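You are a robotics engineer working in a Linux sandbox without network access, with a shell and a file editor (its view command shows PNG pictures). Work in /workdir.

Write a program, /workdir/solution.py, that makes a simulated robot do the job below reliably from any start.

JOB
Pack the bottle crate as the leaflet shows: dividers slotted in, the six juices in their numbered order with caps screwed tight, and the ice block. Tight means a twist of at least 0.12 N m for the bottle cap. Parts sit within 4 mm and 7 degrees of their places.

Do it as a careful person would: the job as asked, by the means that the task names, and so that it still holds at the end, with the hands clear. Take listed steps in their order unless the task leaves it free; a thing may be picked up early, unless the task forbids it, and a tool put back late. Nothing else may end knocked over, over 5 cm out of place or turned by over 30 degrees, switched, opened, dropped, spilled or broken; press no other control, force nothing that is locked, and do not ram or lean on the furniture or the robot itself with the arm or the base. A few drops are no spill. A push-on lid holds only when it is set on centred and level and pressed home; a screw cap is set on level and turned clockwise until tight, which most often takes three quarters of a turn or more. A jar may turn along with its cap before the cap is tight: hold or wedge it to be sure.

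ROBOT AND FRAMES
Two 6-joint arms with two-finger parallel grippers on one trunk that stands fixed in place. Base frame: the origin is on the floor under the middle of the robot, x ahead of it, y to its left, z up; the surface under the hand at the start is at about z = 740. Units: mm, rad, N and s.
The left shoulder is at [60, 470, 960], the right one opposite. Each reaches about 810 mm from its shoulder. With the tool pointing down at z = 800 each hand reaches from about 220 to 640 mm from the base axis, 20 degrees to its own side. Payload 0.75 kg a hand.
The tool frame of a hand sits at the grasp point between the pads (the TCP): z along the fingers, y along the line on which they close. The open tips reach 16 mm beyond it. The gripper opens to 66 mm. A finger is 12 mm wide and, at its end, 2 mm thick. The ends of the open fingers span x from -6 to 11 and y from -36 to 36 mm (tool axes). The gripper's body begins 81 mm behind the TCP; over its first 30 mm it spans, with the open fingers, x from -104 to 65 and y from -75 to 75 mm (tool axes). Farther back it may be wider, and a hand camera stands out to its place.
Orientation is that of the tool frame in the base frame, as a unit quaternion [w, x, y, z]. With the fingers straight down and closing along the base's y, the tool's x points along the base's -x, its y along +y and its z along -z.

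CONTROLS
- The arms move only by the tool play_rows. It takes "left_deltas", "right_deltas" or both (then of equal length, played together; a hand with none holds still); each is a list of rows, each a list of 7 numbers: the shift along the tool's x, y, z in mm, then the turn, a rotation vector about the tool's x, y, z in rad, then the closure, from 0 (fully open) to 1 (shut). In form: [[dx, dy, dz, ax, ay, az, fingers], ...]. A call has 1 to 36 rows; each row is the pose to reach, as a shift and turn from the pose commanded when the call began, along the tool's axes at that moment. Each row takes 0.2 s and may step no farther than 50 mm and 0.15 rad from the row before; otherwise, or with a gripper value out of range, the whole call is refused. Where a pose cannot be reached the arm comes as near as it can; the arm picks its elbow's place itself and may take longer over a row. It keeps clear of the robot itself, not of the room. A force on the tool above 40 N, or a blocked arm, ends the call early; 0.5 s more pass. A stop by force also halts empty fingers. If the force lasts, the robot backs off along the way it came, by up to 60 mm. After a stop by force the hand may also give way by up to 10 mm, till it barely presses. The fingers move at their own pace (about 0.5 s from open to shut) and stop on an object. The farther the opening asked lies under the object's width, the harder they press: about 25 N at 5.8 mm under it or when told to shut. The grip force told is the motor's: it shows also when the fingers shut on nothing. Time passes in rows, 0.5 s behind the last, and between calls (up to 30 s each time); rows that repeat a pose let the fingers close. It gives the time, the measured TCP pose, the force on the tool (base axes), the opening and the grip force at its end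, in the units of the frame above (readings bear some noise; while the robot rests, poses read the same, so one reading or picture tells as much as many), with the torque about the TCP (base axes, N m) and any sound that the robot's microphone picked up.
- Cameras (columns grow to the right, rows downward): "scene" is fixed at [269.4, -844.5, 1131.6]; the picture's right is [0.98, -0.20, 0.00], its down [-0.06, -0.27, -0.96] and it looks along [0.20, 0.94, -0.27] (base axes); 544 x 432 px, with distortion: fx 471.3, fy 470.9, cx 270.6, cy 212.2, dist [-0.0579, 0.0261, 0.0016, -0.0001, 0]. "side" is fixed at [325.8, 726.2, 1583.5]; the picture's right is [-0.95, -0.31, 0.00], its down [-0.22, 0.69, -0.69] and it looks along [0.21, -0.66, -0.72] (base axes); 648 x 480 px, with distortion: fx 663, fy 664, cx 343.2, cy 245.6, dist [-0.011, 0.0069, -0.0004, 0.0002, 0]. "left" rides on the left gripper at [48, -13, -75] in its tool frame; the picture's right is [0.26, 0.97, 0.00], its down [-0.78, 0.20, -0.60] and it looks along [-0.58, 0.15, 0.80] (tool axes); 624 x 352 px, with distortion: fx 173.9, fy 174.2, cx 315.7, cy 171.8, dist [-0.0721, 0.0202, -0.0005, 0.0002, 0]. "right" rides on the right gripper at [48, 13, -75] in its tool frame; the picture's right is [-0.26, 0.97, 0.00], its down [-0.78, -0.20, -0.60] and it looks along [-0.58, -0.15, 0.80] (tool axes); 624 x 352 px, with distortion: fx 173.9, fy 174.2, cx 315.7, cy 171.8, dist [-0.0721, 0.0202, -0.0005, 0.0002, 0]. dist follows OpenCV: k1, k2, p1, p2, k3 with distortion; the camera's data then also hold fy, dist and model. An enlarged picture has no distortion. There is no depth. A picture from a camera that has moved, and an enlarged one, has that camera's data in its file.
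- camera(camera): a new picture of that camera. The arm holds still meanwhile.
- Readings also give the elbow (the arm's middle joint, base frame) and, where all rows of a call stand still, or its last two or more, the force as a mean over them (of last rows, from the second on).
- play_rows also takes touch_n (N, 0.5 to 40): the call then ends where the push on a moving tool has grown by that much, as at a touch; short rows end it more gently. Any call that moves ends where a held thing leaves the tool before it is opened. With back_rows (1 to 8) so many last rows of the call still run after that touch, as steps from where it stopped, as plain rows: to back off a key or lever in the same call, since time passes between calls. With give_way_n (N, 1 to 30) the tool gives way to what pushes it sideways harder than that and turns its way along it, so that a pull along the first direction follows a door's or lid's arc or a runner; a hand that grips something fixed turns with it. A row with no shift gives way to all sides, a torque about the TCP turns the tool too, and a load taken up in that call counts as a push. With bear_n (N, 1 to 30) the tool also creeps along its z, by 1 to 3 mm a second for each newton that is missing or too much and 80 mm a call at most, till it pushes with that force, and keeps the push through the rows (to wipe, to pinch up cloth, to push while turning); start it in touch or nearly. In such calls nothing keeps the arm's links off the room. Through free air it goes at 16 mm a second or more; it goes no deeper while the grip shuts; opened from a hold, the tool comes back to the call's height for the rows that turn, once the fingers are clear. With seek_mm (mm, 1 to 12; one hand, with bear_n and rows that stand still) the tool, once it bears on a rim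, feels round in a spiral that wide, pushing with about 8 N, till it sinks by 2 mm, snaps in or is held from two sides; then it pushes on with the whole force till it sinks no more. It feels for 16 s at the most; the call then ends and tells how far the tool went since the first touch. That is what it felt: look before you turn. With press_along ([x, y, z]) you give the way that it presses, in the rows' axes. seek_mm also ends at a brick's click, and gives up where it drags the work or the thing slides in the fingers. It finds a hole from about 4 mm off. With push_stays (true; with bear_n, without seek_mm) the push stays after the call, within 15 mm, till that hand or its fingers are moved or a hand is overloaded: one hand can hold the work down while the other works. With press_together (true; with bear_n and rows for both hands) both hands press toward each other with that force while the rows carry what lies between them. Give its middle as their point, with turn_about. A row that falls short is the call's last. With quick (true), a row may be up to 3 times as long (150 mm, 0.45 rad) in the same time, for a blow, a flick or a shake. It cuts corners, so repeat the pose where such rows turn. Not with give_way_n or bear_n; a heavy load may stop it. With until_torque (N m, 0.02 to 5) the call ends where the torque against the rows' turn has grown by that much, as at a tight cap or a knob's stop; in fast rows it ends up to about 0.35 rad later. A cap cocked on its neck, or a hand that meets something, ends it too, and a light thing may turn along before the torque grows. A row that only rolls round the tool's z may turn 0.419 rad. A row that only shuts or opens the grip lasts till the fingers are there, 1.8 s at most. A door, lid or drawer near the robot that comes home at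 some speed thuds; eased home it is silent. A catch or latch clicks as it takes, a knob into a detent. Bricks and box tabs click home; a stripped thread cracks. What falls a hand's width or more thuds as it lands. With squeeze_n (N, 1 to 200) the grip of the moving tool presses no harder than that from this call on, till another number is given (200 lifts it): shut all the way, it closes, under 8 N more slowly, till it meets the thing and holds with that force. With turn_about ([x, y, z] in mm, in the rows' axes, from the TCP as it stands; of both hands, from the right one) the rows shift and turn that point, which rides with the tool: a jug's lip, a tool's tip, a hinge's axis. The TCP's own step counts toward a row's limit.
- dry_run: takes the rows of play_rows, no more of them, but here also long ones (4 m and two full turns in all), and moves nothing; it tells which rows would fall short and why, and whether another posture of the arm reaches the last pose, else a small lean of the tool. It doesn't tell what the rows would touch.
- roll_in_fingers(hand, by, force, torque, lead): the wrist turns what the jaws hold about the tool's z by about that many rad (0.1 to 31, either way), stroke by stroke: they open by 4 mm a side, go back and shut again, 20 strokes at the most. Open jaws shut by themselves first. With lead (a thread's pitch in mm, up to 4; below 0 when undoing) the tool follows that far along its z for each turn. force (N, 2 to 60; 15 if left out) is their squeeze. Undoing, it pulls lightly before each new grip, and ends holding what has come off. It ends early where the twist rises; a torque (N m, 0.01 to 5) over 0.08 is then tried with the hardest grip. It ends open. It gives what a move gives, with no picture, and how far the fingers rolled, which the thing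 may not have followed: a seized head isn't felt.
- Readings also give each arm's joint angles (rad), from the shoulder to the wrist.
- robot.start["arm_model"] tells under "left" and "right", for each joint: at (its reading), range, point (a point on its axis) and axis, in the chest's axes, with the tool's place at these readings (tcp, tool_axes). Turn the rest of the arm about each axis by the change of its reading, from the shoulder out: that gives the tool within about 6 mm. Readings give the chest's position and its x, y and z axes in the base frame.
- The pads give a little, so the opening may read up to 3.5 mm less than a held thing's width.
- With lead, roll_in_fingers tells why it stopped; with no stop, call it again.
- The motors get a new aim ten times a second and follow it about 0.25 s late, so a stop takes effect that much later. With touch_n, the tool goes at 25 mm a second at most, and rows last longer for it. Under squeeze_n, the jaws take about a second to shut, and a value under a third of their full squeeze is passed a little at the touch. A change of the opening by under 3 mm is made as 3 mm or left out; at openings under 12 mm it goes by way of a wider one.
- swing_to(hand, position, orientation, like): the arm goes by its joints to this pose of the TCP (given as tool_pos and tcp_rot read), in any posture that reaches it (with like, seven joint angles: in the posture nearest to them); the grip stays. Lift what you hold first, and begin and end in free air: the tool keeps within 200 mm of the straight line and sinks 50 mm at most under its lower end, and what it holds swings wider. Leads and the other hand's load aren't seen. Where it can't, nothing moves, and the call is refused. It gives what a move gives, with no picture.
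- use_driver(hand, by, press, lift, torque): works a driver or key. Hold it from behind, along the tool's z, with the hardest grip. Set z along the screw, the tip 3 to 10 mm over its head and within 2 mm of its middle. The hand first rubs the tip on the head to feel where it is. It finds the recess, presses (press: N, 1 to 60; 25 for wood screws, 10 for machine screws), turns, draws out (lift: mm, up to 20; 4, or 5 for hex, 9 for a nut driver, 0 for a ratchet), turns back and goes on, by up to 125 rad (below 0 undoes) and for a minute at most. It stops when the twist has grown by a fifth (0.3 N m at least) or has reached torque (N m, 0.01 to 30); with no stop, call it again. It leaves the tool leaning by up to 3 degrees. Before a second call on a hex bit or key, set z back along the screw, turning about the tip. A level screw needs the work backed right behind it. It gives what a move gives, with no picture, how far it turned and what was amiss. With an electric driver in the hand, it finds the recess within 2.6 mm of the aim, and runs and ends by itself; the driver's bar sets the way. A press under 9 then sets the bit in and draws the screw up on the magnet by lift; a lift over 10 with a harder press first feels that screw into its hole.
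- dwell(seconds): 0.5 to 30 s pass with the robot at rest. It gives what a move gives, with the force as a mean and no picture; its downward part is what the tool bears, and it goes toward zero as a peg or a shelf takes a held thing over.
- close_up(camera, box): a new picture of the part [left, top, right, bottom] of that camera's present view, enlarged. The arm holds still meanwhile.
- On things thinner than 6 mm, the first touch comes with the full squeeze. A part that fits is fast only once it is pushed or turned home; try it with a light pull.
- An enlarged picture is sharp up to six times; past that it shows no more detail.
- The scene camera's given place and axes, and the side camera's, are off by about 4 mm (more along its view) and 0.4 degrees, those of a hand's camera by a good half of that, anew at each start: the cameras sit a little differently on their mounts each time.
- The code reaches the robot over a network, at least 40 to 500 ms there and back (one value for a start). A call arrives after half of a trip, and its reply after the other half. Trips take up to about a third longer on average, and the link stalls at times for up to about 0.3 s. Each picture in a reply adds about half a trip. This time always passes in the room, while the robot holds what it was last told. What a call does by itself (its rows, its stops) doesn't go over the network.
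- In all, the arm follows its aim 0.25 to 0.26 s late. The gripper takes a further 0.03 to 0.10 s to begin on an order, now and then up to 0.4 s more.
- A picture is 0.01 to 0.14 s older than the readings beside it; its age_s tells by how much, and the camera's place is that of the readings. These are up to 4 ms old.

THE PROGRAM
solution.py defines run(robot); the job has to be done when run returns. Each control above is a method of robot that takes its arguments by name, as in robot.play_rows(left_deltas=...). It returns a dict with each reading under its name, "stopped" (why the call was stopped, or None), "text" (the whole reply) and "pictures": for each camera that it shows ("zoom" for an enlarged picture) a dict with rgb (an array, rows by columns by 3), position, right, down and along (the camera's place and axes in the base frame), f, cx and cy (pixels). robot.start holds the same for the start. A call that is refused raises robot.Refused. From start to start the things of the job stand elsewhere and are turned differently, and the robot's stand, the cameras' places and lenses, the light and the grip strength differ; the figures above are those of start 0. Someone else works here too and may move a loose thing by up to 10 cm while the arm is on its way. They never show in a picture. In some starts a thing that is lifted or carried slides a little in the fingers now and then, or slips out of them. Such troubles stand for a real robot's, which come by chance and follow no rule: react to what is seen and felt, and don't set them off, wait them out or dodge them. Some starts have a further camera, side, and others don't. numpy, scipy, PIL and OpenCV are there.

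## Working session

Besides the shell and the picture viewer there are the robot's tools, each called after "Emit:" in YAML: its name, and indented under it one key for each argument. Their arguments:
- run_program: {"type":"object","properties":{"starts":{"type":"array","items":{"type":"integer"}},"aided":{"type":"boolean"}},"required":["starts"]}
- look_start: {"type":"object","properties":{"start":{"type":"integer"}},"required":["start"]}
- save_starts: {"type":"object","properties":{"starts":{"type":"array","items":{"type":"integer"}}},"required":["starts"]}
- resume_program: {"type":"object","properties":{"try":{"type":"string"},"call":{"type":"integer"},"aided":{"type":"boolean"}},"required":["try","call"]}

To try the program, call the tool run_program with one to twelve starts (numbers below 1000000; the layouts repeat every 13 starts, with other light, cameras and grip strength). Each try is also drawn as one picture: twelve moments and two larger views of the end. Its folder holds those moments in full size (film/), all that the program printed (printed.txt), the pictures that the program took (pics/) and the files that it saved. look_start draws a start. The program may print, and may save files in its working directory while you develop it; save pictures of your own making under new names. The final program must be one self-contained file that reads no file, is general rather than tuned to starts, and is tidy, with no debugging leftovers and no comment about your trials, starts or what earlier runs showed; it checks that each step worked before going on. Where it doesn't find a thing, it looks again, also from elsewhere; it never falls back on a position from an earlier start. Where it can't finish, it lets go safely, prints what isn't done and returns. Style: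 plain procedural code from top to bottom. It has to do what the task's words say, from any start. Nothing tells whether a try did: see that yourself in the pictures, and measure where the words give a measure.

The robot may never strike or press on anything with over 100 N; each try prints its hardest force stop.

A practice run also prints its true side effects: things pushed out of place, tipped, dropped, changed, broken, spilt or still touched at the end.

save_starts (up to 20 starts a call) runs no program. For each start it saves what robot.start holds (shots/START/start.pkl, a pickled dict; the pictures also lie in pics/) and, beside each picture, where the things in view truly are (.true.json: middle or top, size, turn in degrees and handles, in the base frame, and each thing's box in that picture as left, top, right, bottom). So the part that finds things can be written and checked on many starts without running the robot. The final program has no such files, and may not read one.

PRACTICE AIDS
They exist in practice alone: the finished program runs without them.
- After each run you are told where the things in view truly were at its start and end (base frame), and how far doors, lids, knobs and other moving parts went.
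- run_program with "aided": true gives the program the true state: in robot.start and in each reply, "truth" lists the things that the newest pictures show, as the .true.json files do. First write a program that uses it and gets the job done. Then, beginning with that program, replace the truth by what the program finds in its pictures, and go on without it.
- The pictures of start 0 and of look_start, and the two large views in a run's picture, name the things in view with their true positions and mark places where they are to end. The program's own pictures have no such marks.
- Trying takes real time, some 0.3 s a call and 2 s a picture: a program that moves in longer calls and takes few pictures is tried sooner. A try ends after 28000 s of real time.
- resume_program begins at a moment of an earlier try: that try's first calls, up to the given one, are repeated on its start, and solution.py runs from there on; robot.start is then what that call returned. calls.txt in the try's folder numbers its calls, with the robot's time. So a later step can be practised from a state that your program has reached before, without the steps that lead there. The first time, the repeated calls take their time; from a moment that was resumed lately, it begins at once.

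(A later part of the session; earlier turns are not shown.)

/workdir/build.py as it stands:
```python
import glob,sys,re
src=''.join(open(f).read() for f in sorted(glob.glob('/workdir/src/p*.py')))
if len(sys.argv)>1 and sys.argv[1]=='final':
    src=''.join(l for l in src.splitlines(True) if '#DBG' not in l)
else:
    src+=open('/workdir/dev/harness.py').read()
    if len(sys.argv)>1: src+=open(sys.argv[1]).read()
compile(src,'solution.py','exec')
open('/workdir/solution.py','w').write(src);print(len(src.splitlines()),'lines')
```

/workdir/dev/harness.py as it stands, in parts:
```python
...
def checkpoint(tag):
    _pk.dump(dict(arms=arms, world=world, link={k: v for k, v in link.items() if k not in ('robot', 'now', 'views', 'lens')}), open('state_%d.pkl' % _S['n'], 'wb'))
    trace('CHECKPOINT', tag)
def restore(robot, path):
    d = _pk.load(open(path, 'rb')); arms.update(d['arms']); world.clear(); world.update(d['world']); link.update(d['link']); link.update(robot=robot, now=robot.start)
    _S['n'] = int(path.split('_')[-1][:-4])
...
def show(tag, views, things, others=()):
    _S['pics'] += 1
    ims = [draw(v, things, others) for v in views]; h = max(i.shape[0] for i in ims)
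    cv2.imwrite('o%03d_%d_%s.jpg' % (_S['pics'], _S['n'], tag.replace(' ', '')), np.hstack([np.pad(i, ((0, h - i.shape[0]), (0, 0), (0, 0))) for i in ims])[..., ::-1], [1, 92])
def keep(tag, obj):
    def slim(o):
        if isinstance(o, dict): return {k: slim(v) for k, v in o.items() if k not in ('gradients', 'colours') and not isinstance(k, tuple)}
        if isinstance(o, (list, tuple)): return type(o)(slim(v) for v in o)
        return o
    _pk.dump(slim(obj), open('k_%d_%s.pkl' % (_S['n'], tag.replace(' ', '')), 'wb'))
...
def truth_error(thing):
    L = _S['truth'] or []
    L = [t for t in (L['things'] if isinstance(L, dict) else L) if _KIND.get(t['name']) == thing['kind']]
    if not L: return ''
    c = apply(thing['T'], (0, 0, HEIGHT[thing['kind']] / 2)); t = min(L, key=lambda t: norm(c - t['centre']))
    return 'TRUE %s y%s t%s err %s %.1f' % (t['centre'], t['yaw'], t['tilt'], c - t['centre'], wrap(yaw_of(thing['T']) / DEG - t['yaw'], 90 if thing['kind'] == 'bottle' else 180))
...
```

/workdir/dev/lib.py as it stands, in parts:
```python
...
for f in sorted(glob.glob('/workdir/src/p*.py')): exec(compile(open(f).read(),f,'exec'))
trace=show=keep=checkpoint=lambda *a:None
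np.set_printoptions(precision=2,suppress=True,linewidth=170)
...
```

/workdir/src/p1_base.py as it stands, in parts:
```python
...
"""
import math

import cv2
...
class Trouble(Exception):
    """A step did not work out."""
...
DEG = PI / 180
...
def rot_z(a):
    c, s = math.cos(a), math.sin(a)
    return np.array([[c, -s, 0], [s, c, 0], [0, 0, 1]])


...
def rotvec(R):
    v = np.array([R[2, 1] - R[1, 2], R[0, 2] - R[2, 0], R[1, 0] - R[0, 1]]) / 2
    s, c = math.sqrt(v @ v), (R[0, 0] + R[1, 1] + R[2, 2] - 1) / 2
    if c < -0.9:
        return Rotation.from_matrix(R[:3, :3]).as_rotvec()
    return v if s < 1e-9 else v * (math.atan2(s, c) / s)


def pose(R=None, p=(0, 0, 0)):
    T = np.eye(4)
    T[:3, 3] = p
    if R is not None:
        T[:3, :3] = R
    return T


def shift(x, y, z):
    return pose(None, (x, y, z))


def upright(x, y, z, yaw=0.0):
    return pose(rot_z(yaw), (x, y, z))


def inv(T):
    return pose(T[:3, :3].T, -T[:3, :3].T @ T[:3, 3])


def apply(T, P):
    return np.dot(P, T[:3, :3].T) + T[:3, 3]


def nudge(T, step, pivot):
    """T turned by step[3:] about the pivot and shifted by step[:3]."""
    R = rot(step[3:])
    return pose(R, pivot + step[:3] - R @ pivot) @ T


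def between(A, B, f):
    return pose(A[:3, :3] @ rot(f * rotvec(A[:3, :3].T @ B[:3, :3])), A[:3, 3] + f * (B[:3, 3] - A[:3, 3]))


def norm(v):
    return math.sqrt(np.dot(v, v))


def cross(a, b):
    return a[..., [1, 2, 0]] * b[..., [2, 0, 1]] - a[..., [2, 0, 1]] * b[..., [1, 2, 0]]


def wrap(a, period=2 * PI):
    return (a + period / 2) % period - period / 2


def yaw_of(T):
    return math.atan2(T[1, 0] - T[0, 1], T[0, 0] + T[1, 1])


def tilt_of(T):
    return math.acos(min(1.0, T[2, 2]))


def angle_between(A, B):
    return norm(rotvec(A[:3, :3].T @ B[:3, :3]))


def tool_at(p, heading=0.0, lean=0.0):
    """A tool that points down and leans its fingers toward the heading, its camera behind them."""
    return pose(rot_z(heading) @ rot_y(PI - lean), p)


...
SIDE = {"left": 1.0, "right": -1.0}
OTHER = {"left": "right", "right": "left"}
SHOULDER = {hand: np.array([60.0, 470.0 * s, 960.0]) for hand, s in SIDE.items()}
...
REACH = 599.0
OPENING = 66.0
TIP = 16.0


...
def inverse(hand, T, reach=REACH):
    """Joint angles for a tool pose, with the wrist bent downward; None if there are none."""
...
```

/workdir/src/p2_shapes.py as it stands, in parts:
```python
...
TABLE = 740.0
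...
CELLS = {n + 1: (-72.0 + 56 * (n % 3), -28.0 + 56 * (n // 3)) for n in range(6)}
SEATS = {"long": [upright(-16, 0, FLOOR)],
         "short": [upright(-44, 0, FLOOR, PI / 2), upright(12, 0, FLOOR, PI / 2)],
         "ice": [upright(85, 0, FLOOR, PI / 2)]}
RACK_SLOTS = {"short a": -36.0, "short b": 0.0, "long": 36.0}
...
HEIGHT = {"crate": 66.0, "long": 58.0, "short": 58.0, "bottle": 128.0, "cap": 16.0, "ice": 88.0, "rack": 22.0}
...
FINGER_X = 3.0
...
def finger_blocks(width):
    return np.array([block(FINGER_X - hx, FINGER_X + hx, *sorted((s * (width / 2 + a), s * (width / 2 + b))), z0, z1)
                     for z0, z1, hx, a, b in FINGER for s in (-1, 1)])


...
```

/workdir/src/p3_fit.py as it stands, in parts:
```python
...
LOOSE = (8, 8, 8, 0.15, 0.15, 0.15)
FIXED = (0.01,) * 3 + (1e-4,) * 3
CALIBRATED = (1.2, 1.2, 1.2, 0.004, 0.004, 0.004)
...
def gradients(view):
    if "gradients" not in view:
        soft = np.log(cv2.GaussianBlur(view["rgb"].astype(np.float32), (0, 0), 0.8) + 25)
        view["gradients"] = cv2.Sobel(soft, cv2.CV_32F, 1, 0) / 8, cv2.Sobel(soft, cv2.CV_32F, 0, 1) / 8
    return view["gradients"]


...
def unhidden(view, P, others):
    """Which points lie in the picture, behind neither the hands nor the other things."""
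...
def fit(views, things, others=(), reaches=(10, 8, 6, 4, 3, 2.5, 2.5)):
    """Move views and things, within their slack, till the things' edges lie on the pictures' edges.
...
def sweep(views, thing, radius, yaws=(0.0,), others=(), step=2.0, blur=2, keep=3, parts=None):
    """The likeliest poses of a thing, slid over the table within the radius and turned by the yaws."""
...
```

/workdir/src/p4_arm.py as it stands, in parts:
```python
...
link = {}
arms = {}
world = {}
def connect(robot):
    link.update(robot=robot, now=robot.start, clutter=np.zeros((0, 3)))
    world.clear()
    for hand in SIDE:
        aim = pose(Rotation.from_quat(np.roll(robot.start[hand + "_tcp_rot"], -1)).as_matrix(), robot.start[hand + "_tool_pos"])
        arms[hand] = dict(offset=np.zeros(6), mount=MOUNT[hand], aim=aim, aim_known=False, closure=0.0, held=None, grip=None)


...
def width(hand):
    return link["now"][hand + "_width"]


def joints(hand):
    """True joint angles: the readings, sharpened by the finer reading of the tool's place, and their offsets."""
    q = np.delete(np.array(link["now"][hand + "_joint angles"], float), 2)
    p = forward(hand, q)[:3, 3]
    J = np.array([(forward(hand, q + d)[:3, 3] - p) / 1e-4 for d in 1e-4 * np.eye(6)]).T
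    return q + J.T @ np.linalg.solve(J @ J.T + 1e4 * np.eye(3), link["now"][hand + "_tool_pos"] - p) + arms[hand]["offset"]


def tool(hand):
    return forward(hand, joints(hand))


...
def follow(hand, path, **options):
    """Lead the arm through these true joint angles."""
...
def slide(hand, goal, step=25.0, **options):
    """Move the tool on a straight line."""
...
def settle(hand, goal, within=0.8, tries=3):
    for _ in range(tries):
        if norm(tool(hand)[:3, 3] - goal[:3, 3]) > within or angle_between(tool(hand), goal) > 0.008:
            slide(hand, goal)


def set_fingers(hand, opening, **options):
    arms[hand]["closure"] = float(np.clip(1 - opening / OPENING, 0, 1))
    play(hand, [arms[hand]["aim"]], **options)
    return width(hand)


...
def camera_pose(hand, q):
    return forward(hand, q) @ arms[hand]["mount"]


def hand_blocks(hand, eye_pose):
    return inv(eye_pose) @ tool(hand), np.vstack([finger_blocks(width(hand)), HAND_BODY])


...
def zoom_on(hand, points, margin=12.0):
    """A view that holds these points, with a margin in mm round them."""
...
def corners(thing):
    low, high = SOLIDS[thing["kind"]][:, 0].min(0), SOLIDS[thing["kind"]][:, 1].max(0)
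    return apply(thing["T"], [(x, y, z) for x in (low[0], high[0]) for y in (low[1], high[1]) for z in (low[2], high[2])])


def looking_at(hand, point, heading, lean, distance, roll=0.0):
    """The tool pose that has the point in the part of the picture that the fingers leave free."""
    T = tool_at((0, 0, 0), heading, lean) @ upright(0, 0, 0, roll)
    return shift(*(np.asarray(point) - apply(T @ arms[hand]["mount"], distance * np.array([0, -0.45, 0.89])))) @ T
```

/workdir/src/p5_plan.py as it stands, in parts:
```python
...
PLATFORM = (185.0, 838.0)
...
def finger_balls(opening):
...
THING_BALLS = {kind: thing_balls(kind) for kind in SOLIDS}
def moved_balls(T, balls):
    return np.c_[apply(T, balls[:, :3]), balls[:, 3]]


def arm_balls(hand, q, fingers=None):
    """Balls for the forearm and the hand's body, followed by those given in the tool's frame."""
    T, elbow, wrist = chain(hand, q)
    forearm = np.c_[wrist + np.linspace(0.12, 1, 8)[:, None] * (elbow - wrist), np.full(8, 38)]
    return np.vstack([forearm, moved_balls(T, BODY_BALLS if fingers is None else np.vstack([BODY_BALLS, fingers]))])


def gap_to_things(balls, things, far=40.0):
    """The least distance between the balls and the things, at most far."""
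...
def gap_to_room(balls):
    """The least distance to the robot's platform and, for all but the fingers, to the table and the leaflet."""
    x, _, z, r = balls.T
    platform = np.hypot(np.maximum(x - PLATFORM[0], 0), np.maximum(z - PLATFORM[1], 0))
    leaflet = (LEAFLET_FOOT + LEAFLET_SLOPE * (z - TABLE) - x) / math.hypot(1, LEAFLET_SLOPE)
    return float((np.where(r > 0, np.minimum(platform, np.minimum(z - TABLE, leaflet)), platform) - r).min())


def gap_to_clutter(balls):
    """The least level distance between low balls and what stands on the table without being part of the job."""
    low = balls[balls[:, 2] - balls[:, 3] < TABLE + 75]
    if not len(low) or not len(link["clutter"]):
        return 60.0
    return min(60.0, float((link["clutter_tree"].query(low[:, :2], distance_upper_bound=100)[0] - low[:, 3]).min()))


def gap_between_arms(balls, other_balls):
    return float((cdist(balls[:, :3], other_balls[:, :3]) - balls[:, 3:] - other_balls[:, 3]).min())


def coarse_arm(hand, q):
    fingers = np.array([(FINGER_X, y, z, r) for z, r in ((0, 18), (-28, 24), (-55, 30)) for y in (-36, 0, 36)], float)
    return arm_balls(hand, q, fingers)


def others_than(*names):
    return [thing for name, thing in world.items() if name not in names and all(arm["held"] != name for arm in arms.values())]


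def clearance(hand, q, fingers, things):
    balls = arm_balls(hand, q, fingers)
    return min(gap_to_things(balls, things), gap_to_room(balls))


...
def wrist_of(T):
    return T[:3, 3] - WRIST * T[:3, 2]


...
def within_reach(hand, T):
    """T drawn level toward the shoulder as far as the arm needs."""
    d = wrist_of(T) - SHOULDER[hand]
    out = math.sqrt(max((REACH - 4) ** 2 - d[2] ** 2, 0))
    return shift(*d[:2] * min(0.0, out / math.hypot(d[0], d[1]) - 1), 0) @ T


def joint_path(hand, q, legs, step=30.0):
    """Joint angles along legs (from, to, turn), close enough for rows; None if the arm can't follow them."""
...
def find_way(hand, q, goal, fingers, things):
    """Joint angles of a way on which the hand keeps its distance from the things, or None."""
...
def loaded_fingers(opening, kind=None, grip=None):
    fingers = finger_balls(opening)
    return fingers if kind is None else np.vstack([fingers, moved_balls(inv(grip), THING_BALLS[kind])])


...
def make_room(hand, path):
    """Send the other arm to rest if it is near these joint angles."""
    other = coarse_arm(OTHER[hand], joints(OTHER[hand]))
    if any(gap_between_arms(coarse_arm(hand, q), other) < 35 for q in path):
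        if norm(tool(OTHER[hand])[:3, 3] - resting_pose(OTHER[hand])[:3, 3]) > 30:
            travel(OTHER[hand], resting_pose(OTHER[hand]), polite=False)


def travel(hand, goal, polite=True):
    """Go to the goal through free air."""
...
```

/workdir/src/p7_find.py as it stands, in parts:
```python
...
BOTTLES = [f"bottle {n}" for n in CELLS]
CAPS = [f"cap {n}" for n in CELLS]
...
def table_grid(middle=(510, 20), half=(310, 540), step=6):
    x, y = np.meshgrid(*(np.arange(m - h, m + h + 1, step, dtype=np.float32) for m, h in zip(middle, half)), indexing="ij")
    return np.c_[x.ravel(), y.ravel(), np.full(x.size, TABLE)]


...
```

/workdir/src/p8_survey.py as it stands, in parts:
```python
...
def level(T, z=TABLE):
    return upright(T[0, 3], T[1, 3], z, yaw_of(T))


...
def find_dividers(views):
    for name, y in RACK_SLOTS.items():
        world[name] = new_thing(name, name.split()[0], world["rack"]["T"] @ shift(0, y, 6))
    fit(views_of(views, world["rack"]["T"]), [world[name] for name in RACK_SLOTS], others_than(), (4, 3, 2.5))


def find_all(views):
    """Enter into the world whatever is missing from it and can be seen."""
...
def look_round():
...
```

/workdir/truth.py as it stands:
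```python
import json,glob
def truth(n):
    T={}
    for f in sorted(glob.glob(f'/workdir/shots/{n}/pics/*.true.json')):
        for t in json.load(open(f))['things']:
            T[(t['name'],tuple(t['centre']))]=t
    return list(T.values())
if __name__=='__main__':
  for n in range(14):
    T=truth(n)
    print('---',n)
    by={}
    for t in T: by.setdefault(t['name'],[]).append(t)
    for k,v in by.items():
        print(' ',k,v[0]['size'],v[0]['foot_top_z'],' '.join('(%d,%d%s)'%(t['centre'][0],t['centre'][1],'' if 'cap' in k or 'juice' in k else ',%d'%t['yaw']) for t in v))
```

```bash
cd /workdir/src; rm p9_job.py; cat > pa_look.py <<'E'
# ---------------------------------------------------------------- looking closely
# A close look places things as the looking hand sees them, so that hand's own errors drop out.

NEARLY_STANDING = (6, 6, 3, 0.01, 0.01, 0.1)
GOOD = {"crate": 0.6, "rack": 0.45, "long": 0.5, "short": 0.5, "bottle": 0.5, "cap": 0.6, "ice": 0.6}


def put_down(name, T):
    """Note a thing's pose; what sits in it or on it goes along."""
    world[name]["T"] = T
    for other in world.values():
        if other.get("base") == name:
            put_down(other["name"], T @ other["seat"])


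def best_fit(views, thing, guesses, others, schedules=((12, 9, 6, 4, 3, 2.5), (5, 4, 3, 2.5))):
    """The best of the fits from several guesses; the views stay as they are."""
    best = None
    for T in guesses:
        for reaches in schedules:
            trial = dict(thing, T=T)
            fit([dict(view) for view in views], [trial], others, reaches)
            if best is None or trial["score"] > best["score"]:
                best = trial
            if best["score"] > 0.93:
                return best
    return best


def fixed_view(hand, points, margin):
    view = dict(zoom_on(hand, points, margin), slack=FIXED)
    gradients(view)
    return view


def held_things():
    for hand, arm in arms.items():
        if arm["held"]:
            world[arm["held"]]["T"] = tool(hand) @ inv(arm["grip"])
    return [world[arm["held"]] for arm in arms.values() if arm["held"]]


def in_the_way(name):
    return others_than(name) + held_things()


def refind(view, name, radius=10.0):
    """A standing thing near its last place, as this view shows it; None if it is not there."""
    thing, others = dict(world[name], slack=NEARLY_STANDING), in_the_way(name)
    thing["T"] = level(thing["T"], thing["T"][2, 3])
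    turns = [0] if thing["kind"] == "cap" else [-6, 0, 6] if thing["kind"] == "bottle" else [-3, 0, 3]
    guesses = sweep([view], thing, radius, np.radians(turns), others, 1.0, 3, 2)
    found = best_fit([view], thing, [thing["T"]] + guesses, others)
    trace("refind", name, found["T"], found["score"], found["count"], "moved", found["T"][:3, 3] - thing["T"][:3, 3], truth_error(found))  #DBG
    show("refind " + name, [view], [found], others)  #DBG
    return found if found["score"] > GOOD[thing["kind"]] else None


def look_at(hand, name):
    """Check from where the hand is that the thing still stands in its place."""
    found = refind(fixed_view(hand, corners(world[name]), 18), name)
    if found:
        put_down(name, found["T"])
    return found is not None


def view_poses(hand, point, distances, leans):
    """Free poses from which the hand's camera sees the point."""
    outward = math.atan2(*(point - SHOULDER[hand])[1::-1])
    things, fingers = in_the_way(None), finger_balls(OPENING)
    for distance in distances:
        for lean in leans:
            for turn in (0, -0.4, 0.4, -0.8, 0.8, -1.2, 1.2):
                T = looking_at(hand, point, outward + turn, lean, distance)
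                q = inverse(hand, T, REACH - 5)
                if q is not None and q[4] > 0.35 and clearance(hand, q, fingers, things) > 25 and arm_balls(hand, q, fingers)[:, 2].min() > TABLE + 110:
                    yield T, q


def sight_of(hand, q, points):
    """The share of the points that the hand's camera would see at these joint angles."""
    T = camera_pose(hand, q)
    view = dict(rgb=np.empty((216, 384, 0)), f=174.0, c=np.array([192.0, 172.0]), T=T,
                hands=[(inv(arms[hand]["mount"]), finger_blocks(OPENING)), hand_blocks(OTHER[hand], T)])
    return unhidden(view, points, in_the_way(None)).mean()


def watch(hand, points):
    """Bring this hand to where it sees the points from the side while the other hand works there."""
    busy = coarse_arm(OTHER[hand], joints(OTHER[hand]))
    busy = np.vstack([busy, busy - (0, 0, 70, 0), np.append(apply(tool(OTHER[hand]), (0, 0, -115)), 125)])

    def worth(q):
        return sight_of(hand, q, points) - 2 * (gap_between_arms(coarse_arm(hand, q), busy) < 25)

    if width(hand) < OPENING - 3:
        set_fingers(hand, OPENING)
    ranked = sorted(((worth(q), T) for T, q in view_poses(hand, points.mean(0), (290, 350), (1.05, 0.85))), key=lambda item: -item[0])
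    near = norm(camera_pose(hand, joints(hand))[:3, 3] - points.mean(0)) < 400 and tilt_of(tool(hand)) < PI - 0.7
    if near and worth(joints(hand)) > 0.75 * max([0.1] + [share for share, _ in ranked[:1]]):
        return True
    for share, T in ranked[:4]:
        path = share > 0 and find_way(hand, joints(hand), T, finger_balls(OPENING), in_the_way(None))
        if path and all(gap_between_arms(coarse_arm(hand, q), busy) > 10 for q in path[1:]):
            travel(hand, T, polite=False)
            return True
    return False


def measure_held(hand, base=None):
    """See how the thing sits in the fingers and, with the other hand's help, where its base is."""
    arm = arms[hand]
    held = dict(held_things()[0], slack=LOOSE)
    points = corners(held) if base is None else np.vstack([corners(held), corners(world[base])[1::2]])
    watched = base is not None and watch(OTHER[hand], apply(held["T"], THING_BALLS[held["kind"]][::3, :3]))
    views = [fixed_view(hand, points, 10)]
    hold = views[0]["T"] @ inv(arm["mount"])
    things, others = [], others_than(base)
    if base is not None:
        things = [refind(views[0], base) or dict(world[base], slack=NEARLY_STANDING)]
        put_down(base, things[0]["T"])
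    if watched:
        side = dict(zoom_on(OTHER[hand], np.vstack([points, corners(world[base])]), 10), slack=(5, 5, 5, 0.012, 0.012, 0.012))
        gradients(side)
        seen = best_fit([dict(side, slack=FIXED)], dict(things[0], slack=(5, 5, 5, 0.012, 0.012, 0.015)),
                        [things[0]["T"]] + sweep([side], things[0], 8, (0,), others + [held], 1.0, 3, 2), others + [held])
        if seen["score"] > 0.8 * GOOD[seen["kind"]]:
            views.append(dict(side, T=things[0]["T"] @ inv(seen["T"]) @ side["T"], slack=CALIBRATED))
    slips = [np.zeros(6)] + [np.array(step) for step in ((0, 0, 5, 0, 0, 0), (4, 0, 0, 0, 0, 0), (-4, 0, 0, 0, 0, 0), (0, 0, 0, 0, 0.08, 0), (0, 0, 0, 0, -0.08, 0))]
    held = best_fit(views, held, [hold @ nudge(inv(arm["grip"]), step, np.array([FINGER_X, 0, PAD])) for step in slips], others + things)
    fit(views, things + [held], others, (4, 3, 2.5, 2.5))
    trace("held", held["name"], held["score"], held["count"], held["spread"][:3], held["spread"][3:] / DEG, [t["score"] for t in things], len(views),  #DBG
          "in hand", (inv(hold) @ held["T"] @ arm["grip"])[:3, 3], rotvec(inv(hold) @ held["T"] @ arm["grip"]) / DEG, truth_error(held))  #DBG
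    show("held " + held["name"], views, things + [held], others)  #DBG
    keep("held", (views, things, held, others, hold))  #DBG
    if held["score"] < 0.8 * GOOD[held["kind"]]:
        return False
    arm["grip"] = inv(held["T"]) @ hold
    if things:
        put_down(base, things[0]["T"])
    return True


E
cat > pb_grip.py <<'E'
# ---------------------------------------------------------------- choosing grips
# A grip is the tool's pose in the thing's frame. The fingers come at it "askew" only where
# the arm can't do better; the thing then turns to fit as they shut.

THICKNESS = {"bottle": 27.0, "cap": 33.0, "ice": 22.0, "long": 4.0, "short": 4.0, "crate": 8.0, "rack": 17.0}
SPARE = {"bottle": 22.0, "cap": 16.0, "ice": 20.0, "long": 16.0, "short": 16.0, "crate": 18.0, "rack": 12.0}
BACK_OFF = 65.0
LEANS = np.radians([0, 12, 24, 35, 45, 54])


def pinch(point, heading, lean, aside=FINGER_X):
    return tool_at(point, heading, lean) @ shift(-aside, 0, -PAD)


def new_grip(kind, T, cost, askew=None):
    return dict(T=T, approach=T if askew is None else askew, cost=cost, opening=THICKNESS[kind] + SPARE[kind] if askew is None else OPENING)


def edge_grips(kind, frame, places, z):
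    """Grips on the top edge of a plate that stands along the frame's x."""
    return [new_grip(kind, frame @ pinch((x, 0, z - 2 * lean), heading, s * lean), lean + lean ** 2 + abs(x) / 150 + 0.3 * (s < 0))
            for x in places for heading in (0, PI) for lean in LEANS for s in ((1, -1) if lean else (1,))]


def round_grips(kind, z, rise, aside):
    return [new_grip(kind, pinch((0, 0, z + rise * lean), heading, lean, aside + (FINGER_X - aside) * (lean > 0)), lean + lean ** 2)
            for heading in np.radians(np.arange(0, 360, 15)) for lean in LEANS]


GRIPS = {"bottle": round_grips("bottle", 115.5, 1.0, FINGER_X), "cap": round_grips("cap", 10.0, 1.0, 1.2),
         "long": edge_grips("long", np.eye(4), (0, -50, 50), 48), "short": edge_grips("short", np.eye(4), (0, -28, 28), 48),
         "ice": edge_grips("ice", np.eye(4), (0, -20, 20), 79),
         "crate": [grip for frame, places in ((shift(0, -58, 0), (-72, -16, 40)), (shift(0, 58, 0), (-72, -16, 40)),
                                              (upright(-102, 0, 0, PI / 2), (-28, 28)), (upright(102, 0, 0, PI / 2), (-25, 0, 25)))
                   for grip in edge_grips("crate", frame, places, 52)],
         "rack": [grip for y in (-36, 36) for grip in edge_grips("rack", shift(0, y, 0), (0, -30, 30), 16)]}
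GRIPS["ice"] += [new_grip("ice", pinch((x, 0, 74), heading, lean), 1 + lean + 2 * abs(skew), pinch((x, 0, 74), heading + skew, lean))
                 for x in (0, -20, 20) for heading in (0, PI) for lean in LEANS[2:] for skew in np.radians([-40, -27, -14, 14, 27, 40])]


def lean_of(T):
    return PI - tilt_of(T)


def raised(T, height):
    return shift(0, 0, height) @ T


def backed(T, distance=BACK_OFF):
    return T @ shift(0, 0, -distance)


def strain(hand, poses):
    """How awkward these tool poses are for the arm; None if it can't take one of them."""
    worst = 0.0
    for T in poses:
        q = inverse(hand, T, REACH - 3)
        if q is None:
            return None
        worst = max(worst, max(0.75 - q[2], 0) + max(0.6 - q[4], 0) + 0.1 * abs(q[5]) + 0.5 * max(abs(q[5]) - 2.2, 0) + 0.1 * abs(q[3]))
    return worst


def room_at(hand, T, opening, things, back=BACK_OFF):
    """The least gap while the hand comes to T along its fingers, and the cost of that gap."""
    fingers = finger_balls(opening)
    balls = np.vstack([arm_balls(hand, inverse(hand, backed(T, d), np.inf), fingers) for d in (0, 8, 20, back)])
    gap = min(gap_to_things(balls, things, 12.0), gap_to_room(balls))
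    return gap, 0.06 * max(8 - gap, 0) + 0.03 * max(15 - gap_to_clutter(balls), 0)


def best_first(options, examine):
    """Options in the order of their cost, where examine adds a cost that is slow to tell, or None to drop one."""
    heap = [(option["cost"], i, False) for i, option in enumerate(options)]
    heapq.heapify(heap)
    while heap:
        cost, i, examined = heapq.heappop(heap)
        extra = None if examined else examine(options[i])
        if examined:
            yield dict(options[i], cost=cost)
        elif extra is not None:
            heapq.heappush(heap, (cost + extra, i, True))


def plan_move(name, goals, rise, max_lean=1.0, max_drop=0.0, hands=SIDE):
    """Hand, grip and goal for taking a thing to one of the goals from so high above it; None if there are none."""
    thing, others, options, rooms = world[name], others_than(name), [], {}
    kind = thing["kind"]
    for hand in hands:
        for i, grip in enumerate(GRIPS[kind]):
            T = thing["T"] @ grip["approach"]
            first = strain(hand, (T, backed(T), raised(T, 30))) if lean_of(grip["T"]) <= max_lean else None
            for goal in goals if first is not None else ():
                G = goal @ grip["T"]
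                second = strain(hand, (G, raised(G, rise), backed(G, 40)))
                if second is not None:
                    turn = abs(wrap(yaw_of(goal) - yaw_of(thing["T"])))
                    options.append(dict(name=name, hand=hand, grip=grip, key=(hand, i), goal=goal, cost=grip["cost"] + first + second + 0.05 * turn))

    def examine(option):
        hand, grip = option["hand"], option["grip"]
        if option["key"] not in rooms:
            rooms[option["key"]] = room_at(hand, thing["T"] @ grip["approach"], grip["opening"], others + [thing])
        gap, cost = rooms[option["key"]]
        for drop in np.arange(0, max_drop + 1, 3.0) if gap > 2.5 else ():
            gap, extra = room_at(hand, raised(option["goal"] @ grip["T"], drop), THICKNESS[kind] + 6, others, 40)
            if gap > 2.5:
                option["drop"] = drop
                return cost + extra + 0.02 * drop
        return None

    for option in itertools.islice(best_first(options, examine), 12):
        hand, grip = option["hand"], option["grip"]
        lifted = inverse(hand, raised(thing["T"] @ grip["approach"], 30))
        if find_way(hand, lifted, raised(option["goal"] @ grip["T"], rise), loaded_fingers(THICKNESS[kind], kind, grip["T"]), others):
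            trace("plan", name, hand, "lean", lean_of(grip["T"]) / DEG, "cost", option["cost"], "drop", option["drop"], option["goal"])  #DBG
            return option
    return None


E
cat > pc_hands.py <<'E'
# ---------------------------------------------------------------- picking up and setting down

class Moved(Trouble):
    """A thing is not where it was last seen."""


def approach(hand, name, grip):
    """Bring the open fingers round a thing, by a last look at it."""
    before = world[name]["T"]
    if width(hand) < OPENING - 3:
        set_fingers(hand, OPENING)
    travel(hand, backed(before @ grip["approach"]))
    if not look_at(hand, name):
        raise Moved(name)
    T = world[name]["T"]
    turn = yaw_of(before) if world[name]["kind"] in ("bottle", "cap") else yaw_of(T)
    anchor = apply(grip["approach"], (0, 0, PAD))
    goal = pose(rot_z(turn), apply(T, anchor) - rot_z(turn) @ anchor) @ grip["approach"]
    arms[hand]["closure"] = 1 - grip["opening"] / OPENING
    slide(hand, backed(goal, 0.6 * BACK_OFF), 12)
    if slide(hand, goal, 12) or norm(tool(hand)[:3, 3] - goal[:3, 3]) > 5:
        raise Trouble(f"the fingers met something at the {name}")
    settle(hand, goal, 1.0, 2)
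    trace("at grip", name, (inv(goal) @ tool(hand))[:3, 3], rotvec(inv(goal) @ tool(hand)) / DEG)  #DBG


def take_hold(hand, name, thickness):
    opening = set_fingers(hand, 0)
    trace("shut", name, opening, link["now"][hand + "_grip_force"])  #DBG
    if not max(thickness - 5, 0.4) < opening < thickness + 6:
        raise Moved(name)


def pick(plan):
    hand, name, grip = plan["hand"], plan["name"], plan["grip"]
    approach(hand, name, grip)
    thing = world[name]
    held = inv(thing["T"]) @ tool(hand) @ inv(grip["approach"]) @ grip["T"]
    take_hold(hand, name, THICKNESS[thing["kind"]])
    thing.pop("base", None)
    arms[hand].update(held=name, grip=held @ shift(0, -(held[:3, 3] @ held[:3, 1]), 0))
    carry(hand, raised(tool(hand), 30), 10)


def carry(hand, goal, step):
    stopped = slide(hand, goal, step)
    if stopped:
        raise Trouble(f"the {arms[hand]['held']} was held up: {stopped}")


def tool_for(hand, T):
    return T @ arms[hand]["grip"]


def let_go(hand, spare):
    """Open the fingers and draw the hand back."""
    name = arms[hand]["held"]
    held_things()
    arms[hand].update(held=None, grip=None)
    set_fingers(hand, width(hand) + spare)
    slide(hand, within_reach(hand, backed(tool(hand), 45)), 15)
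    return name


def set_down(hand, goal):
    """Stand what the hand holds on the table."""
    travel(hand, tool_for(hand, raised(goal, 25)))
    measure_held(hand)
    carry(hand, tool_for(hand, raised(goal, 8)), 12)
    carry(hand, tool_for(hand, raised(goal, -2)), 4)
    trace("set down", arms[hand]["held"], held_things()[0]["T"])  #DBG
    name = let_go(hand, 16)
    put_down(name, level(world[name]["T"]))


def reach_to(hand, point):
    return norm((np.asarray(point) - SHOULDER[hand])[:2])


def set_aside(name, users, keep_clear=np.zeros((0, 4))):
    """Move a thing to a free spot where one of these hands can take it from straight above."""
    thing, others = world[name], others_than(name)
    radius = {"cap": 48, "bottle": 50, "ice": 72}[thing["kind"]]
    spots = []
    for spot in table_grid((410, 0), (160, 420), 20):
        reach = min(reach_to(hand, spot) for hand in users)
        if 270 < reach < 565 and spot[0] > PLATFORM[0] + radius + 15:
            spots.append(dict(spot=spot, cost=norm(spot - thing["T"][:3, 3]) / 400 + max(reach - 510, 0) / 100))

    def examine(option):
        column = np.array([(*option["spot"][:2], TABLE + z, 0) for z in (8, 60)])
        gap = min(gap_to_things(column, others, 200), gap_to_clutter(column) + 60 * (gap_to_clutter(column) >= 60),
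                  gap_between_arms(column, keep_clear) if len(keep_clear) else 200)
        return None if gap < radius else max(radius + 25 - gap, 0) / 100

    for option in itertools.islice(best_first(spots, examine), 40):
        plan = plan_move(name, [upright(*option["spot"], yaw_of(thing["T"]) + turn) for turn in np.radians(np.arange(0, 360, 45))], 25)
        if plan:
            pick(plan)
            set_down(plan["hand"], plan["goal"])
            return
    raise Trouble(f"there is no spot for the {name}")


# ---------------------------------------------------------------- sliding the crate and the rack

def swept(name, goal):
    """Balls that cover a thing, and what it holds, on its way to the goal."""
    start = world[name]["T"]
    balls = np.vstack([moved_balls(inv(start) @ thing["T"], THING_BALLS[thing["kind"]][::2])
                       for thing in world.values() if name in (thing["name"], thing.get("base"))])
    n = int(max(norm(goal[:3, 3] - start[:3, 3]) / 25, angle_between(start, goal) / 0.2)) + 1
    return np.vstack([moved_balls(between(start, goal, (i + 1) / n), balls) for i in range(n)])


def obstacles(name, balls, gap):
    """The things that the balls come too near; None if one of them can't be set aside."""
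    near = [thing for thing in others_than(name) if thing.get("base") != name and gap_to_things(balls, [thing], gap) < gap]
    return None if any(thing["kind"] not in ("cap", "bottle", "ice") for thing in near) else [thing["name"] for thing in near]


def tilted(grip, angle):
    """A grip tipped over the edge that it pinches."""
    along = cross(grip[:3, 1], np.array([0, 0, 1.0]))
    return nudge(grip, np.r_[0, 0, 0, angle * along], apply(grip, (0, 0, PAD)))


def plan_slide(name, handle, goal):
    """How to slide a thing to the goal by a grip on the handle, which is the thing itself or stands in it."""
    start, options, body = world[name]["T"], [], swept(name, goal)
    kind, offset = world[handle]["kind"], inv(start) @ world[handle]["T"]
    tilts = np.radians([0, -6, 6] + ([-12, 12, -18, 18, -24, 24] if name == "rack" else []))
    for hand in SIDE:
        for grip in GRIPS[kind]:
            ends = [next((a for a in tilts if strain(hand, (T @ tilted(grip["T"], a), backed(T @ tilted(grip["T"], a)))) is not None), None)
                    for T in (start @ offset, goal @ offset)]
            if None not in ends:
                poses = [between(start, goal, f) @ offset @ tilted(grip["T"], ends[0] + f * (ends[1] - ends[0])) for f in np.linspace(0, 1, 9)]
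                effort = strain(hand, poses)
                if effort is not None and np.abs(np.diff([inverse(hand, T) for T in poses], axis=0)).max() < 1:
                    lever = norm(apply(offset @ grip["T"], (0, 0, PAD))[:2] - world[handle]["T"][2, :2])
                    options.append(dict(hand=hand, name=name, handle=handle, goal=goal, poses=poses, cost=grip["cost"] + effort + lever / 200 + 5 * np.abs(ends).sum(),
                                        grip=dict(grip, approach=tilted(grip["T"], ends[0]), opening=grip["opening"] + 20 * abs(ends[0]))))

    def examine(option):
        hand, fingers = option["hand"], finger_balls(option["grip"]["opening"])
        own = [thing for thing in world.values() if name in (thing["name"], thing.get("base"))]
        gap, cost = room_at(hand, option["poses"][0], option["grip"]["opening"], own)
        balls = np.vstack([arm_balls(hand, inverse(hand, T), fingers) for T in option["poses"] + [backed(option["poses"][i], 50) for i in (0, -1)]])
        near = obstacles(name, np.vstack([balls, body]), 9)
        option.update(obstacles=near, balls=np.vstack([balls, body]))
        return None if gap < 2 or near is None or gap_to_room(balls) < 8 else cost + 1.5 * len(near)

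    return next(best_first(options, examine), None)


def slide_thing(plan):
    hand, name, handle = plan["hand"], plan["name"], plan["handle"]
    trace("slide", name, handle, hand, plan["goal"], "lean", lean_of(plan["poses"][0]) / DEG, lean_of(plan["poses"][-1]) / DEG)  #DBG
    make_room(hand, [inverse(hand, T) for T in plan["poses"]])
    approach(hand, handle, plan["grip"])
    take_hold(hand, handle, THICKNESS[world[handle]["kind"]])
    error = shift(*(tool(hand)[:3, 3] - plan["poses"][0][:3, 3]))
    poses = [tool(hand)] + [within_reach(hand, error @ T) for T in plan["poses"][1:]]
    path = joint_path(hand, joints(hand), [(A, B, yaw_of(B @ inv(A))) for A, B in zip(poses, poses[1:])], 12.0)
    stopped = follow(hand, path) if path else "out of reach"
    trace("slid", stopped, (inv(poses[-1]) @ tool(hand))[:3, 3], width(hand))  #DBG
    set_fingers(hand, plan["grip"]["opening"])
    slide(hand, within_reach(hand, backed(tool(hand))), 15)
    put_down(name, plan["goal"])
    set_fingers(hand, OPENING)
    if not look_at(hand, name):
        raise Moved(name)


E
cat > pz_job.py <<'E'
# ---------------------------------------------------------------- the steps of the job

UPRIGHT_REACH = 568.0


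def seat_places(crate, kind):
    if kind in SEATS:
        return [apply(crate, seat[:3, 3]) for seat in SEATS[kind]]
    return [apply(crate, (x, y, 0)) for x, y in CELLS.values()]


def nearest_hand(point):
    return min(SIDE, key=lambda hand: reach_to(hand, point))


def awkwardness(crate, slack=0.0):
    """How hard a crate in this pose is to pack; None if the hands can't do it."""
    divider_hand = nearest_hand(world["rack"]["T"][:3, 3])
    cells, ice = seat_places(crate, "bottle"), seat_places(crate, "ice")
    if (corners(dict(kind="crate", T=crate))[:, 0].min() < PLATFORM[0] + 35 - slack
            or any(reach_to(nearest_hand(p), p) > UPRIGHT_REACH - 10 + slack for p in cells + ice)
            or any(reach_to(divider_hand, p) > UPRIGHT_REACH + slack for p in seat_places(crate, "long") + seat_places(crate, "short"))):
        return None
    cost = sum(np.clip((reach_to(nearest_hand(world[name]["T"][:3, 3]), p) - 560) / 120, 0, 1.2) ** 2 for name, p in zip(BOTTLES, cells))
    able = {hand: sum(reach_to(hand, p) < UPRIGHT_REACH - 10 for p in cells) for hand in SIDE}
    return cost + sum(max(sum(nearest_hand(world[name]["T"][:3, 3]) == hand for name in CAPS) - able[hand], 0) for hand in SIDE)


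def users_of(name, crate):
    """The hands that can put this thing into a crate in that pose."""
    places = seat_places(crate, world[name]["kind"])
    if name in BOTTLES:
        return [hand for hand in SIDE if reach_to(hand, places[BOTTLES.index(name)]) < 640]
    return [min(SIDE, key=lambda hand: sum(reach_to(hand, p) for p in places))]


def clear_and_slide(name, handle, options):
    """Slide a thing to the best of the goals, after setting aside what is in the way."""

    def examine(option):
        near = obstacles(name, swept(name, option["goal"]), 12)
        return None if near is None or gap_to_clutter(swept(name, option["goal"])[-50:]) < 10 else 1.5 * len(near)

    for option in itertools.islice(best_first(options, examine), 15):
        goal = option["goal"]
        plan = plan_slide(name, handle, goal)
        while plan and plan["obstacles"]:
            first = min(plan["obstacles"], key=lambda other: -HEIGHT[world[other]["kind"]])
            set_aside(first, users_of(first, goal if name == "crate" else world["crate"]["T"]), plan["balls"])
            plan = plan_slide(name, handle, goal)
        if plan:
            return slide_thing(plan)
    raise Trouble(f"the {name} can't be brought within reach")


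def bring_crate_near():
    start = level(world["crate"]["T"])
    options = []
    for x, y, _ in table_grid((380, 0), (100, 200), 20):
        for turn in np.radians([0, -15, 15, -30, 30, -45, 45, -60, 60]):
            goal = upright(x, y, TABLE, yaw_of(start) + turn)
            cost = awkwardness(goal)
            if cost is not None:
                options.append(dict(goal=goal, cost=cost + abs(turn) + norm(goal[:3, 3] - start[:3, 3]) / 200))
    clear_and_slide("crate", "crate", options)


def seats_for(name, seat):
    turns = {"bottle": 4, "cap": 12}.get(world[name]["kind"], 2)
    return [seat @ upright(0, 0, 0, 2 * PI * k / turns) for k in range(turns)]


def bring_rack_near():
    """Slide the rack till the dividers in it can be taken with the fingers square on them."""
    start, hand = level(world["rack"]["T"]), nearest_hand(world["rack"]["T"][:3, 3])
    inside = [thing for thing in world.values() if thing.get("base") == "rack"]
    options = []
    for x, y, _ in table_grid(start[:2, 3], (180, 180), 12):
        for turn in np.radians([0, -12, 12, -24, 24]):
            goal = upright(x, y, TABLE, yaw_of(start) + turn)
            far = goal @ max(inside, key=lambda thing: reach_to(hand, thing["T"][:3, 3]))["seat"]
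            if 520 < reach_to(hand, far[:3, 3]) < 670:
                leans = [lean for lean in LEANS[:3] for heading in (0, PI)
                         if reach_to(hand, wrist_of(far @ pinch((0, 0, 48), heading, lean))) < REACH - 22]
                if leans:
                    options.append(dict(goal=goal, cost=norm(goal[:3, 3] - start[:3, 3]) / 60 + abs(turn) + 2 * leans[0]))
    clear_and_slide("rack", min(inside, key=lambda thing: reach_to(hand, thing["T"][:3, 3]))["name"], options)


def line_up(hand, base, seat, height, within):
    """Hold the thing so high over its seat, by what both cameras see."""
    for _ in range(4):
        if not measure_held(hand, base):
            raise Trouble(f"the {arms[hand]['held']} was not seen in the fingers")
        held = held_things()[0]
        goal = world[base]["T"] @ raised(seat, height)
        if held["kind"] == "cap":
            goal = goal @ upright(0, 0, 0, yaw_of(inv(goal) @ held["T"]))
        foot = corners(held)[::2] - corners(dict(held, T=goal))[::2]
        trace("line up", held["name"], (inv(goal) @ held["T"])[:3, 3], rotvec(inv(goal) @ held["T"]) / DEG)  #DBG
        if np.abs(foot[:, :2]).max() < within and np.abs(foot[:, 2]).max() < 3 and angle_between(goal, held["T"]) < within * 1.5 * DEG:
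            break
        carry(hand, tool_for(hand, goal), 8)
        settle(hand, tool_for(hand, goal), 0.5, 2)
    return inv(world[base]["T"]) @ raised(goal, -height)


def lower(hand, base, seat, height, step):
    """Lower the held thing to this height over its seat; tells how far it stays above that."""
    goal = tool_for(hand, world[base]["T"] @ raised(seat, height))
    carry(hand, goal, step)
    trace("lowered", height, tool(hand)[:3, 3] - goal[:3, 3], rotvec(tool(hand) @ inv(goal)) / DEG, link["now"][hand + "_contact_force"])  #DBG
    return tool(hand)[2, 3] - goal[2, 3]


def run(robot):
    connect(robot)
    look_round()
E
python3 - <<'E'
s=open('p1_base.py').read()
s=s.replace("import math\n","import heapq\nimport itertools\nimport math\n").replace("TIP = 16.0\n","TIP, PAD = 16.0, 10.0\n")
open('p1_base.py','w').write(s)
s=open('p8_survey.py').read()
s=s.replace('''others_than(), (4, 3, 2.5))
''','''others_than(), (4, 3, 2.5))
    for name, y in RACK_SLOTS.items():
        world[name].update(base="rack", seat=shift((inv(world["rack"]["T"]) @ world[name]["T"])[0, 3], y, 6))
''')
open('p8_survey.py','w').write(s)
E
cd ..; cat > dev/t2.py <<'E'
def dev_run(robot):
    restore(robot,'/workdir/runs/009_start%d/state_46.pkl'%START)
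    for name, y in RACK_SLOTS.items(): world[name].update(base="rack", seat=shift(0, y, 6))
    bring_crate_near(); checkpoint('crate')
    bring_rack_near(); checkpoint('rack')
START=0
E
python3 build.py dev/t2.py; sed -i 's/^trace=show=keep=checkpoint=/truth_error=trace=show=keep=checkpoint=/' dev/lib.py
```

```text
1818 lines
```

Emit:
resume_program:
  try: "009_start0"
  call: 46
  aided: true

```text
start 0: the program ran to its end; ended at 114 s after 1 calls; force stops 0; side effects: none; picture: runs/010_start0/film.png
truly, at the start (base frame, mm): bottle crate middle [534.0, 115.0, 773.0], turned -81.0 degrees; long divider middle [673.0, -109.0, 775.0], turned -97.0 degrees; short divider middle [601.0, -100.0, 775.0], turned -97.0 degrees; short divider middle [637.0, -104.0, 775.0], turned -97.0 degrees; ice block middle [375.0, 202.0, 784.0], turned 69.0 degrees; juice bottle middle [460.0, 304.0, 804.0], turned -113.0 degrees; juice bottle middle [659.0, 149.0, 804.0], turned -120.0 degrees; juice bottle middle [662.0, 376.0, 804.0], turned 92.0 degrees; juice bottle middle [623.0, 304.0, 804.0], turned -6.0 degrees; juice bottle middle [303.0, 249.0, 804.0], turned -87.0 degrees; juice bottle middle [552.0, 287.0, 804.0], turned -13.0 degrees; bottle cap middle [452.0, -168.0, 748.0], turned -1.0 degrees; bottle cap middle [372.0, -19.0, 748.0], turned 37.0 degrees; bottle cap middle [361.0, 62.0, 748.0], turned 12.0 degrees; bottle cap middle [678.0, -262.0, 748.0], turned -79.0 degrees; bottle cap middle [536.0, -217.0, 748.0], turned 158.0 degrees
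truly, at the end (base frame, mm): bottle crate middle [534.0, 115.0, 773.0], turned -81.0 degrees; long divider middle [673.0, -109.0, 775.0], turned -97.0 degrees; short divider middle [601.0, -100.0, 775.0], turned -97.0 degrees; short divider middle [637.0, -104.0, 775.0], turned -97.0 degrees; ice block middle [375.0, 202.0, 784.0], turned 69.0 degrees; juice bottle middle [460.0, 304.0, 804.0], turned -113.0 degrees; juice bottle middle [659.0, 149.0, 804.0], turned -120.0 degrees; juice bottle middle [662.0, 376.0, 804.0], turned 92.0 degrees; juice bottle middle [623.0, 304.0, 804.0], turned -6.0 degrees; juice bottle middle [303.0, 249.0, 804.0], turned -87.0 degrees; juice bottle middle [552.0, 287.0, 804.0], turned -13.0 degrees; bottle cap middle [452.0, -168.0, 748.0], turned -1.0 degrees; bottle cap middle [372.0, -19.0, 748.0], turned 37.0 degrees; bottle cap middle [361.0, 62.0, 748.0], turned 12.0 degrees; bottle cap middle [678.0, -262.0, 748.0], turned -79.0 degrees; bottle cap middle [536.0, -217.0, 748.0], turned 158.0 degrees
EXC tion.py", line 1221, in fixed_view
    view = dict(zoom_on(hand, points, margin), slack=FIXED)
                ~~~~~~~^^^^^^^^^^^^^^^^^^^^^^
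  File "solution.py", line 667, in zoom_on
    lens = link["robot"].start["pictures"][hand]
           ~~~~~~~~~~~~~~~~~~~~~~~~~~~~~~~^^^^^^
KeyError: 'right'
```

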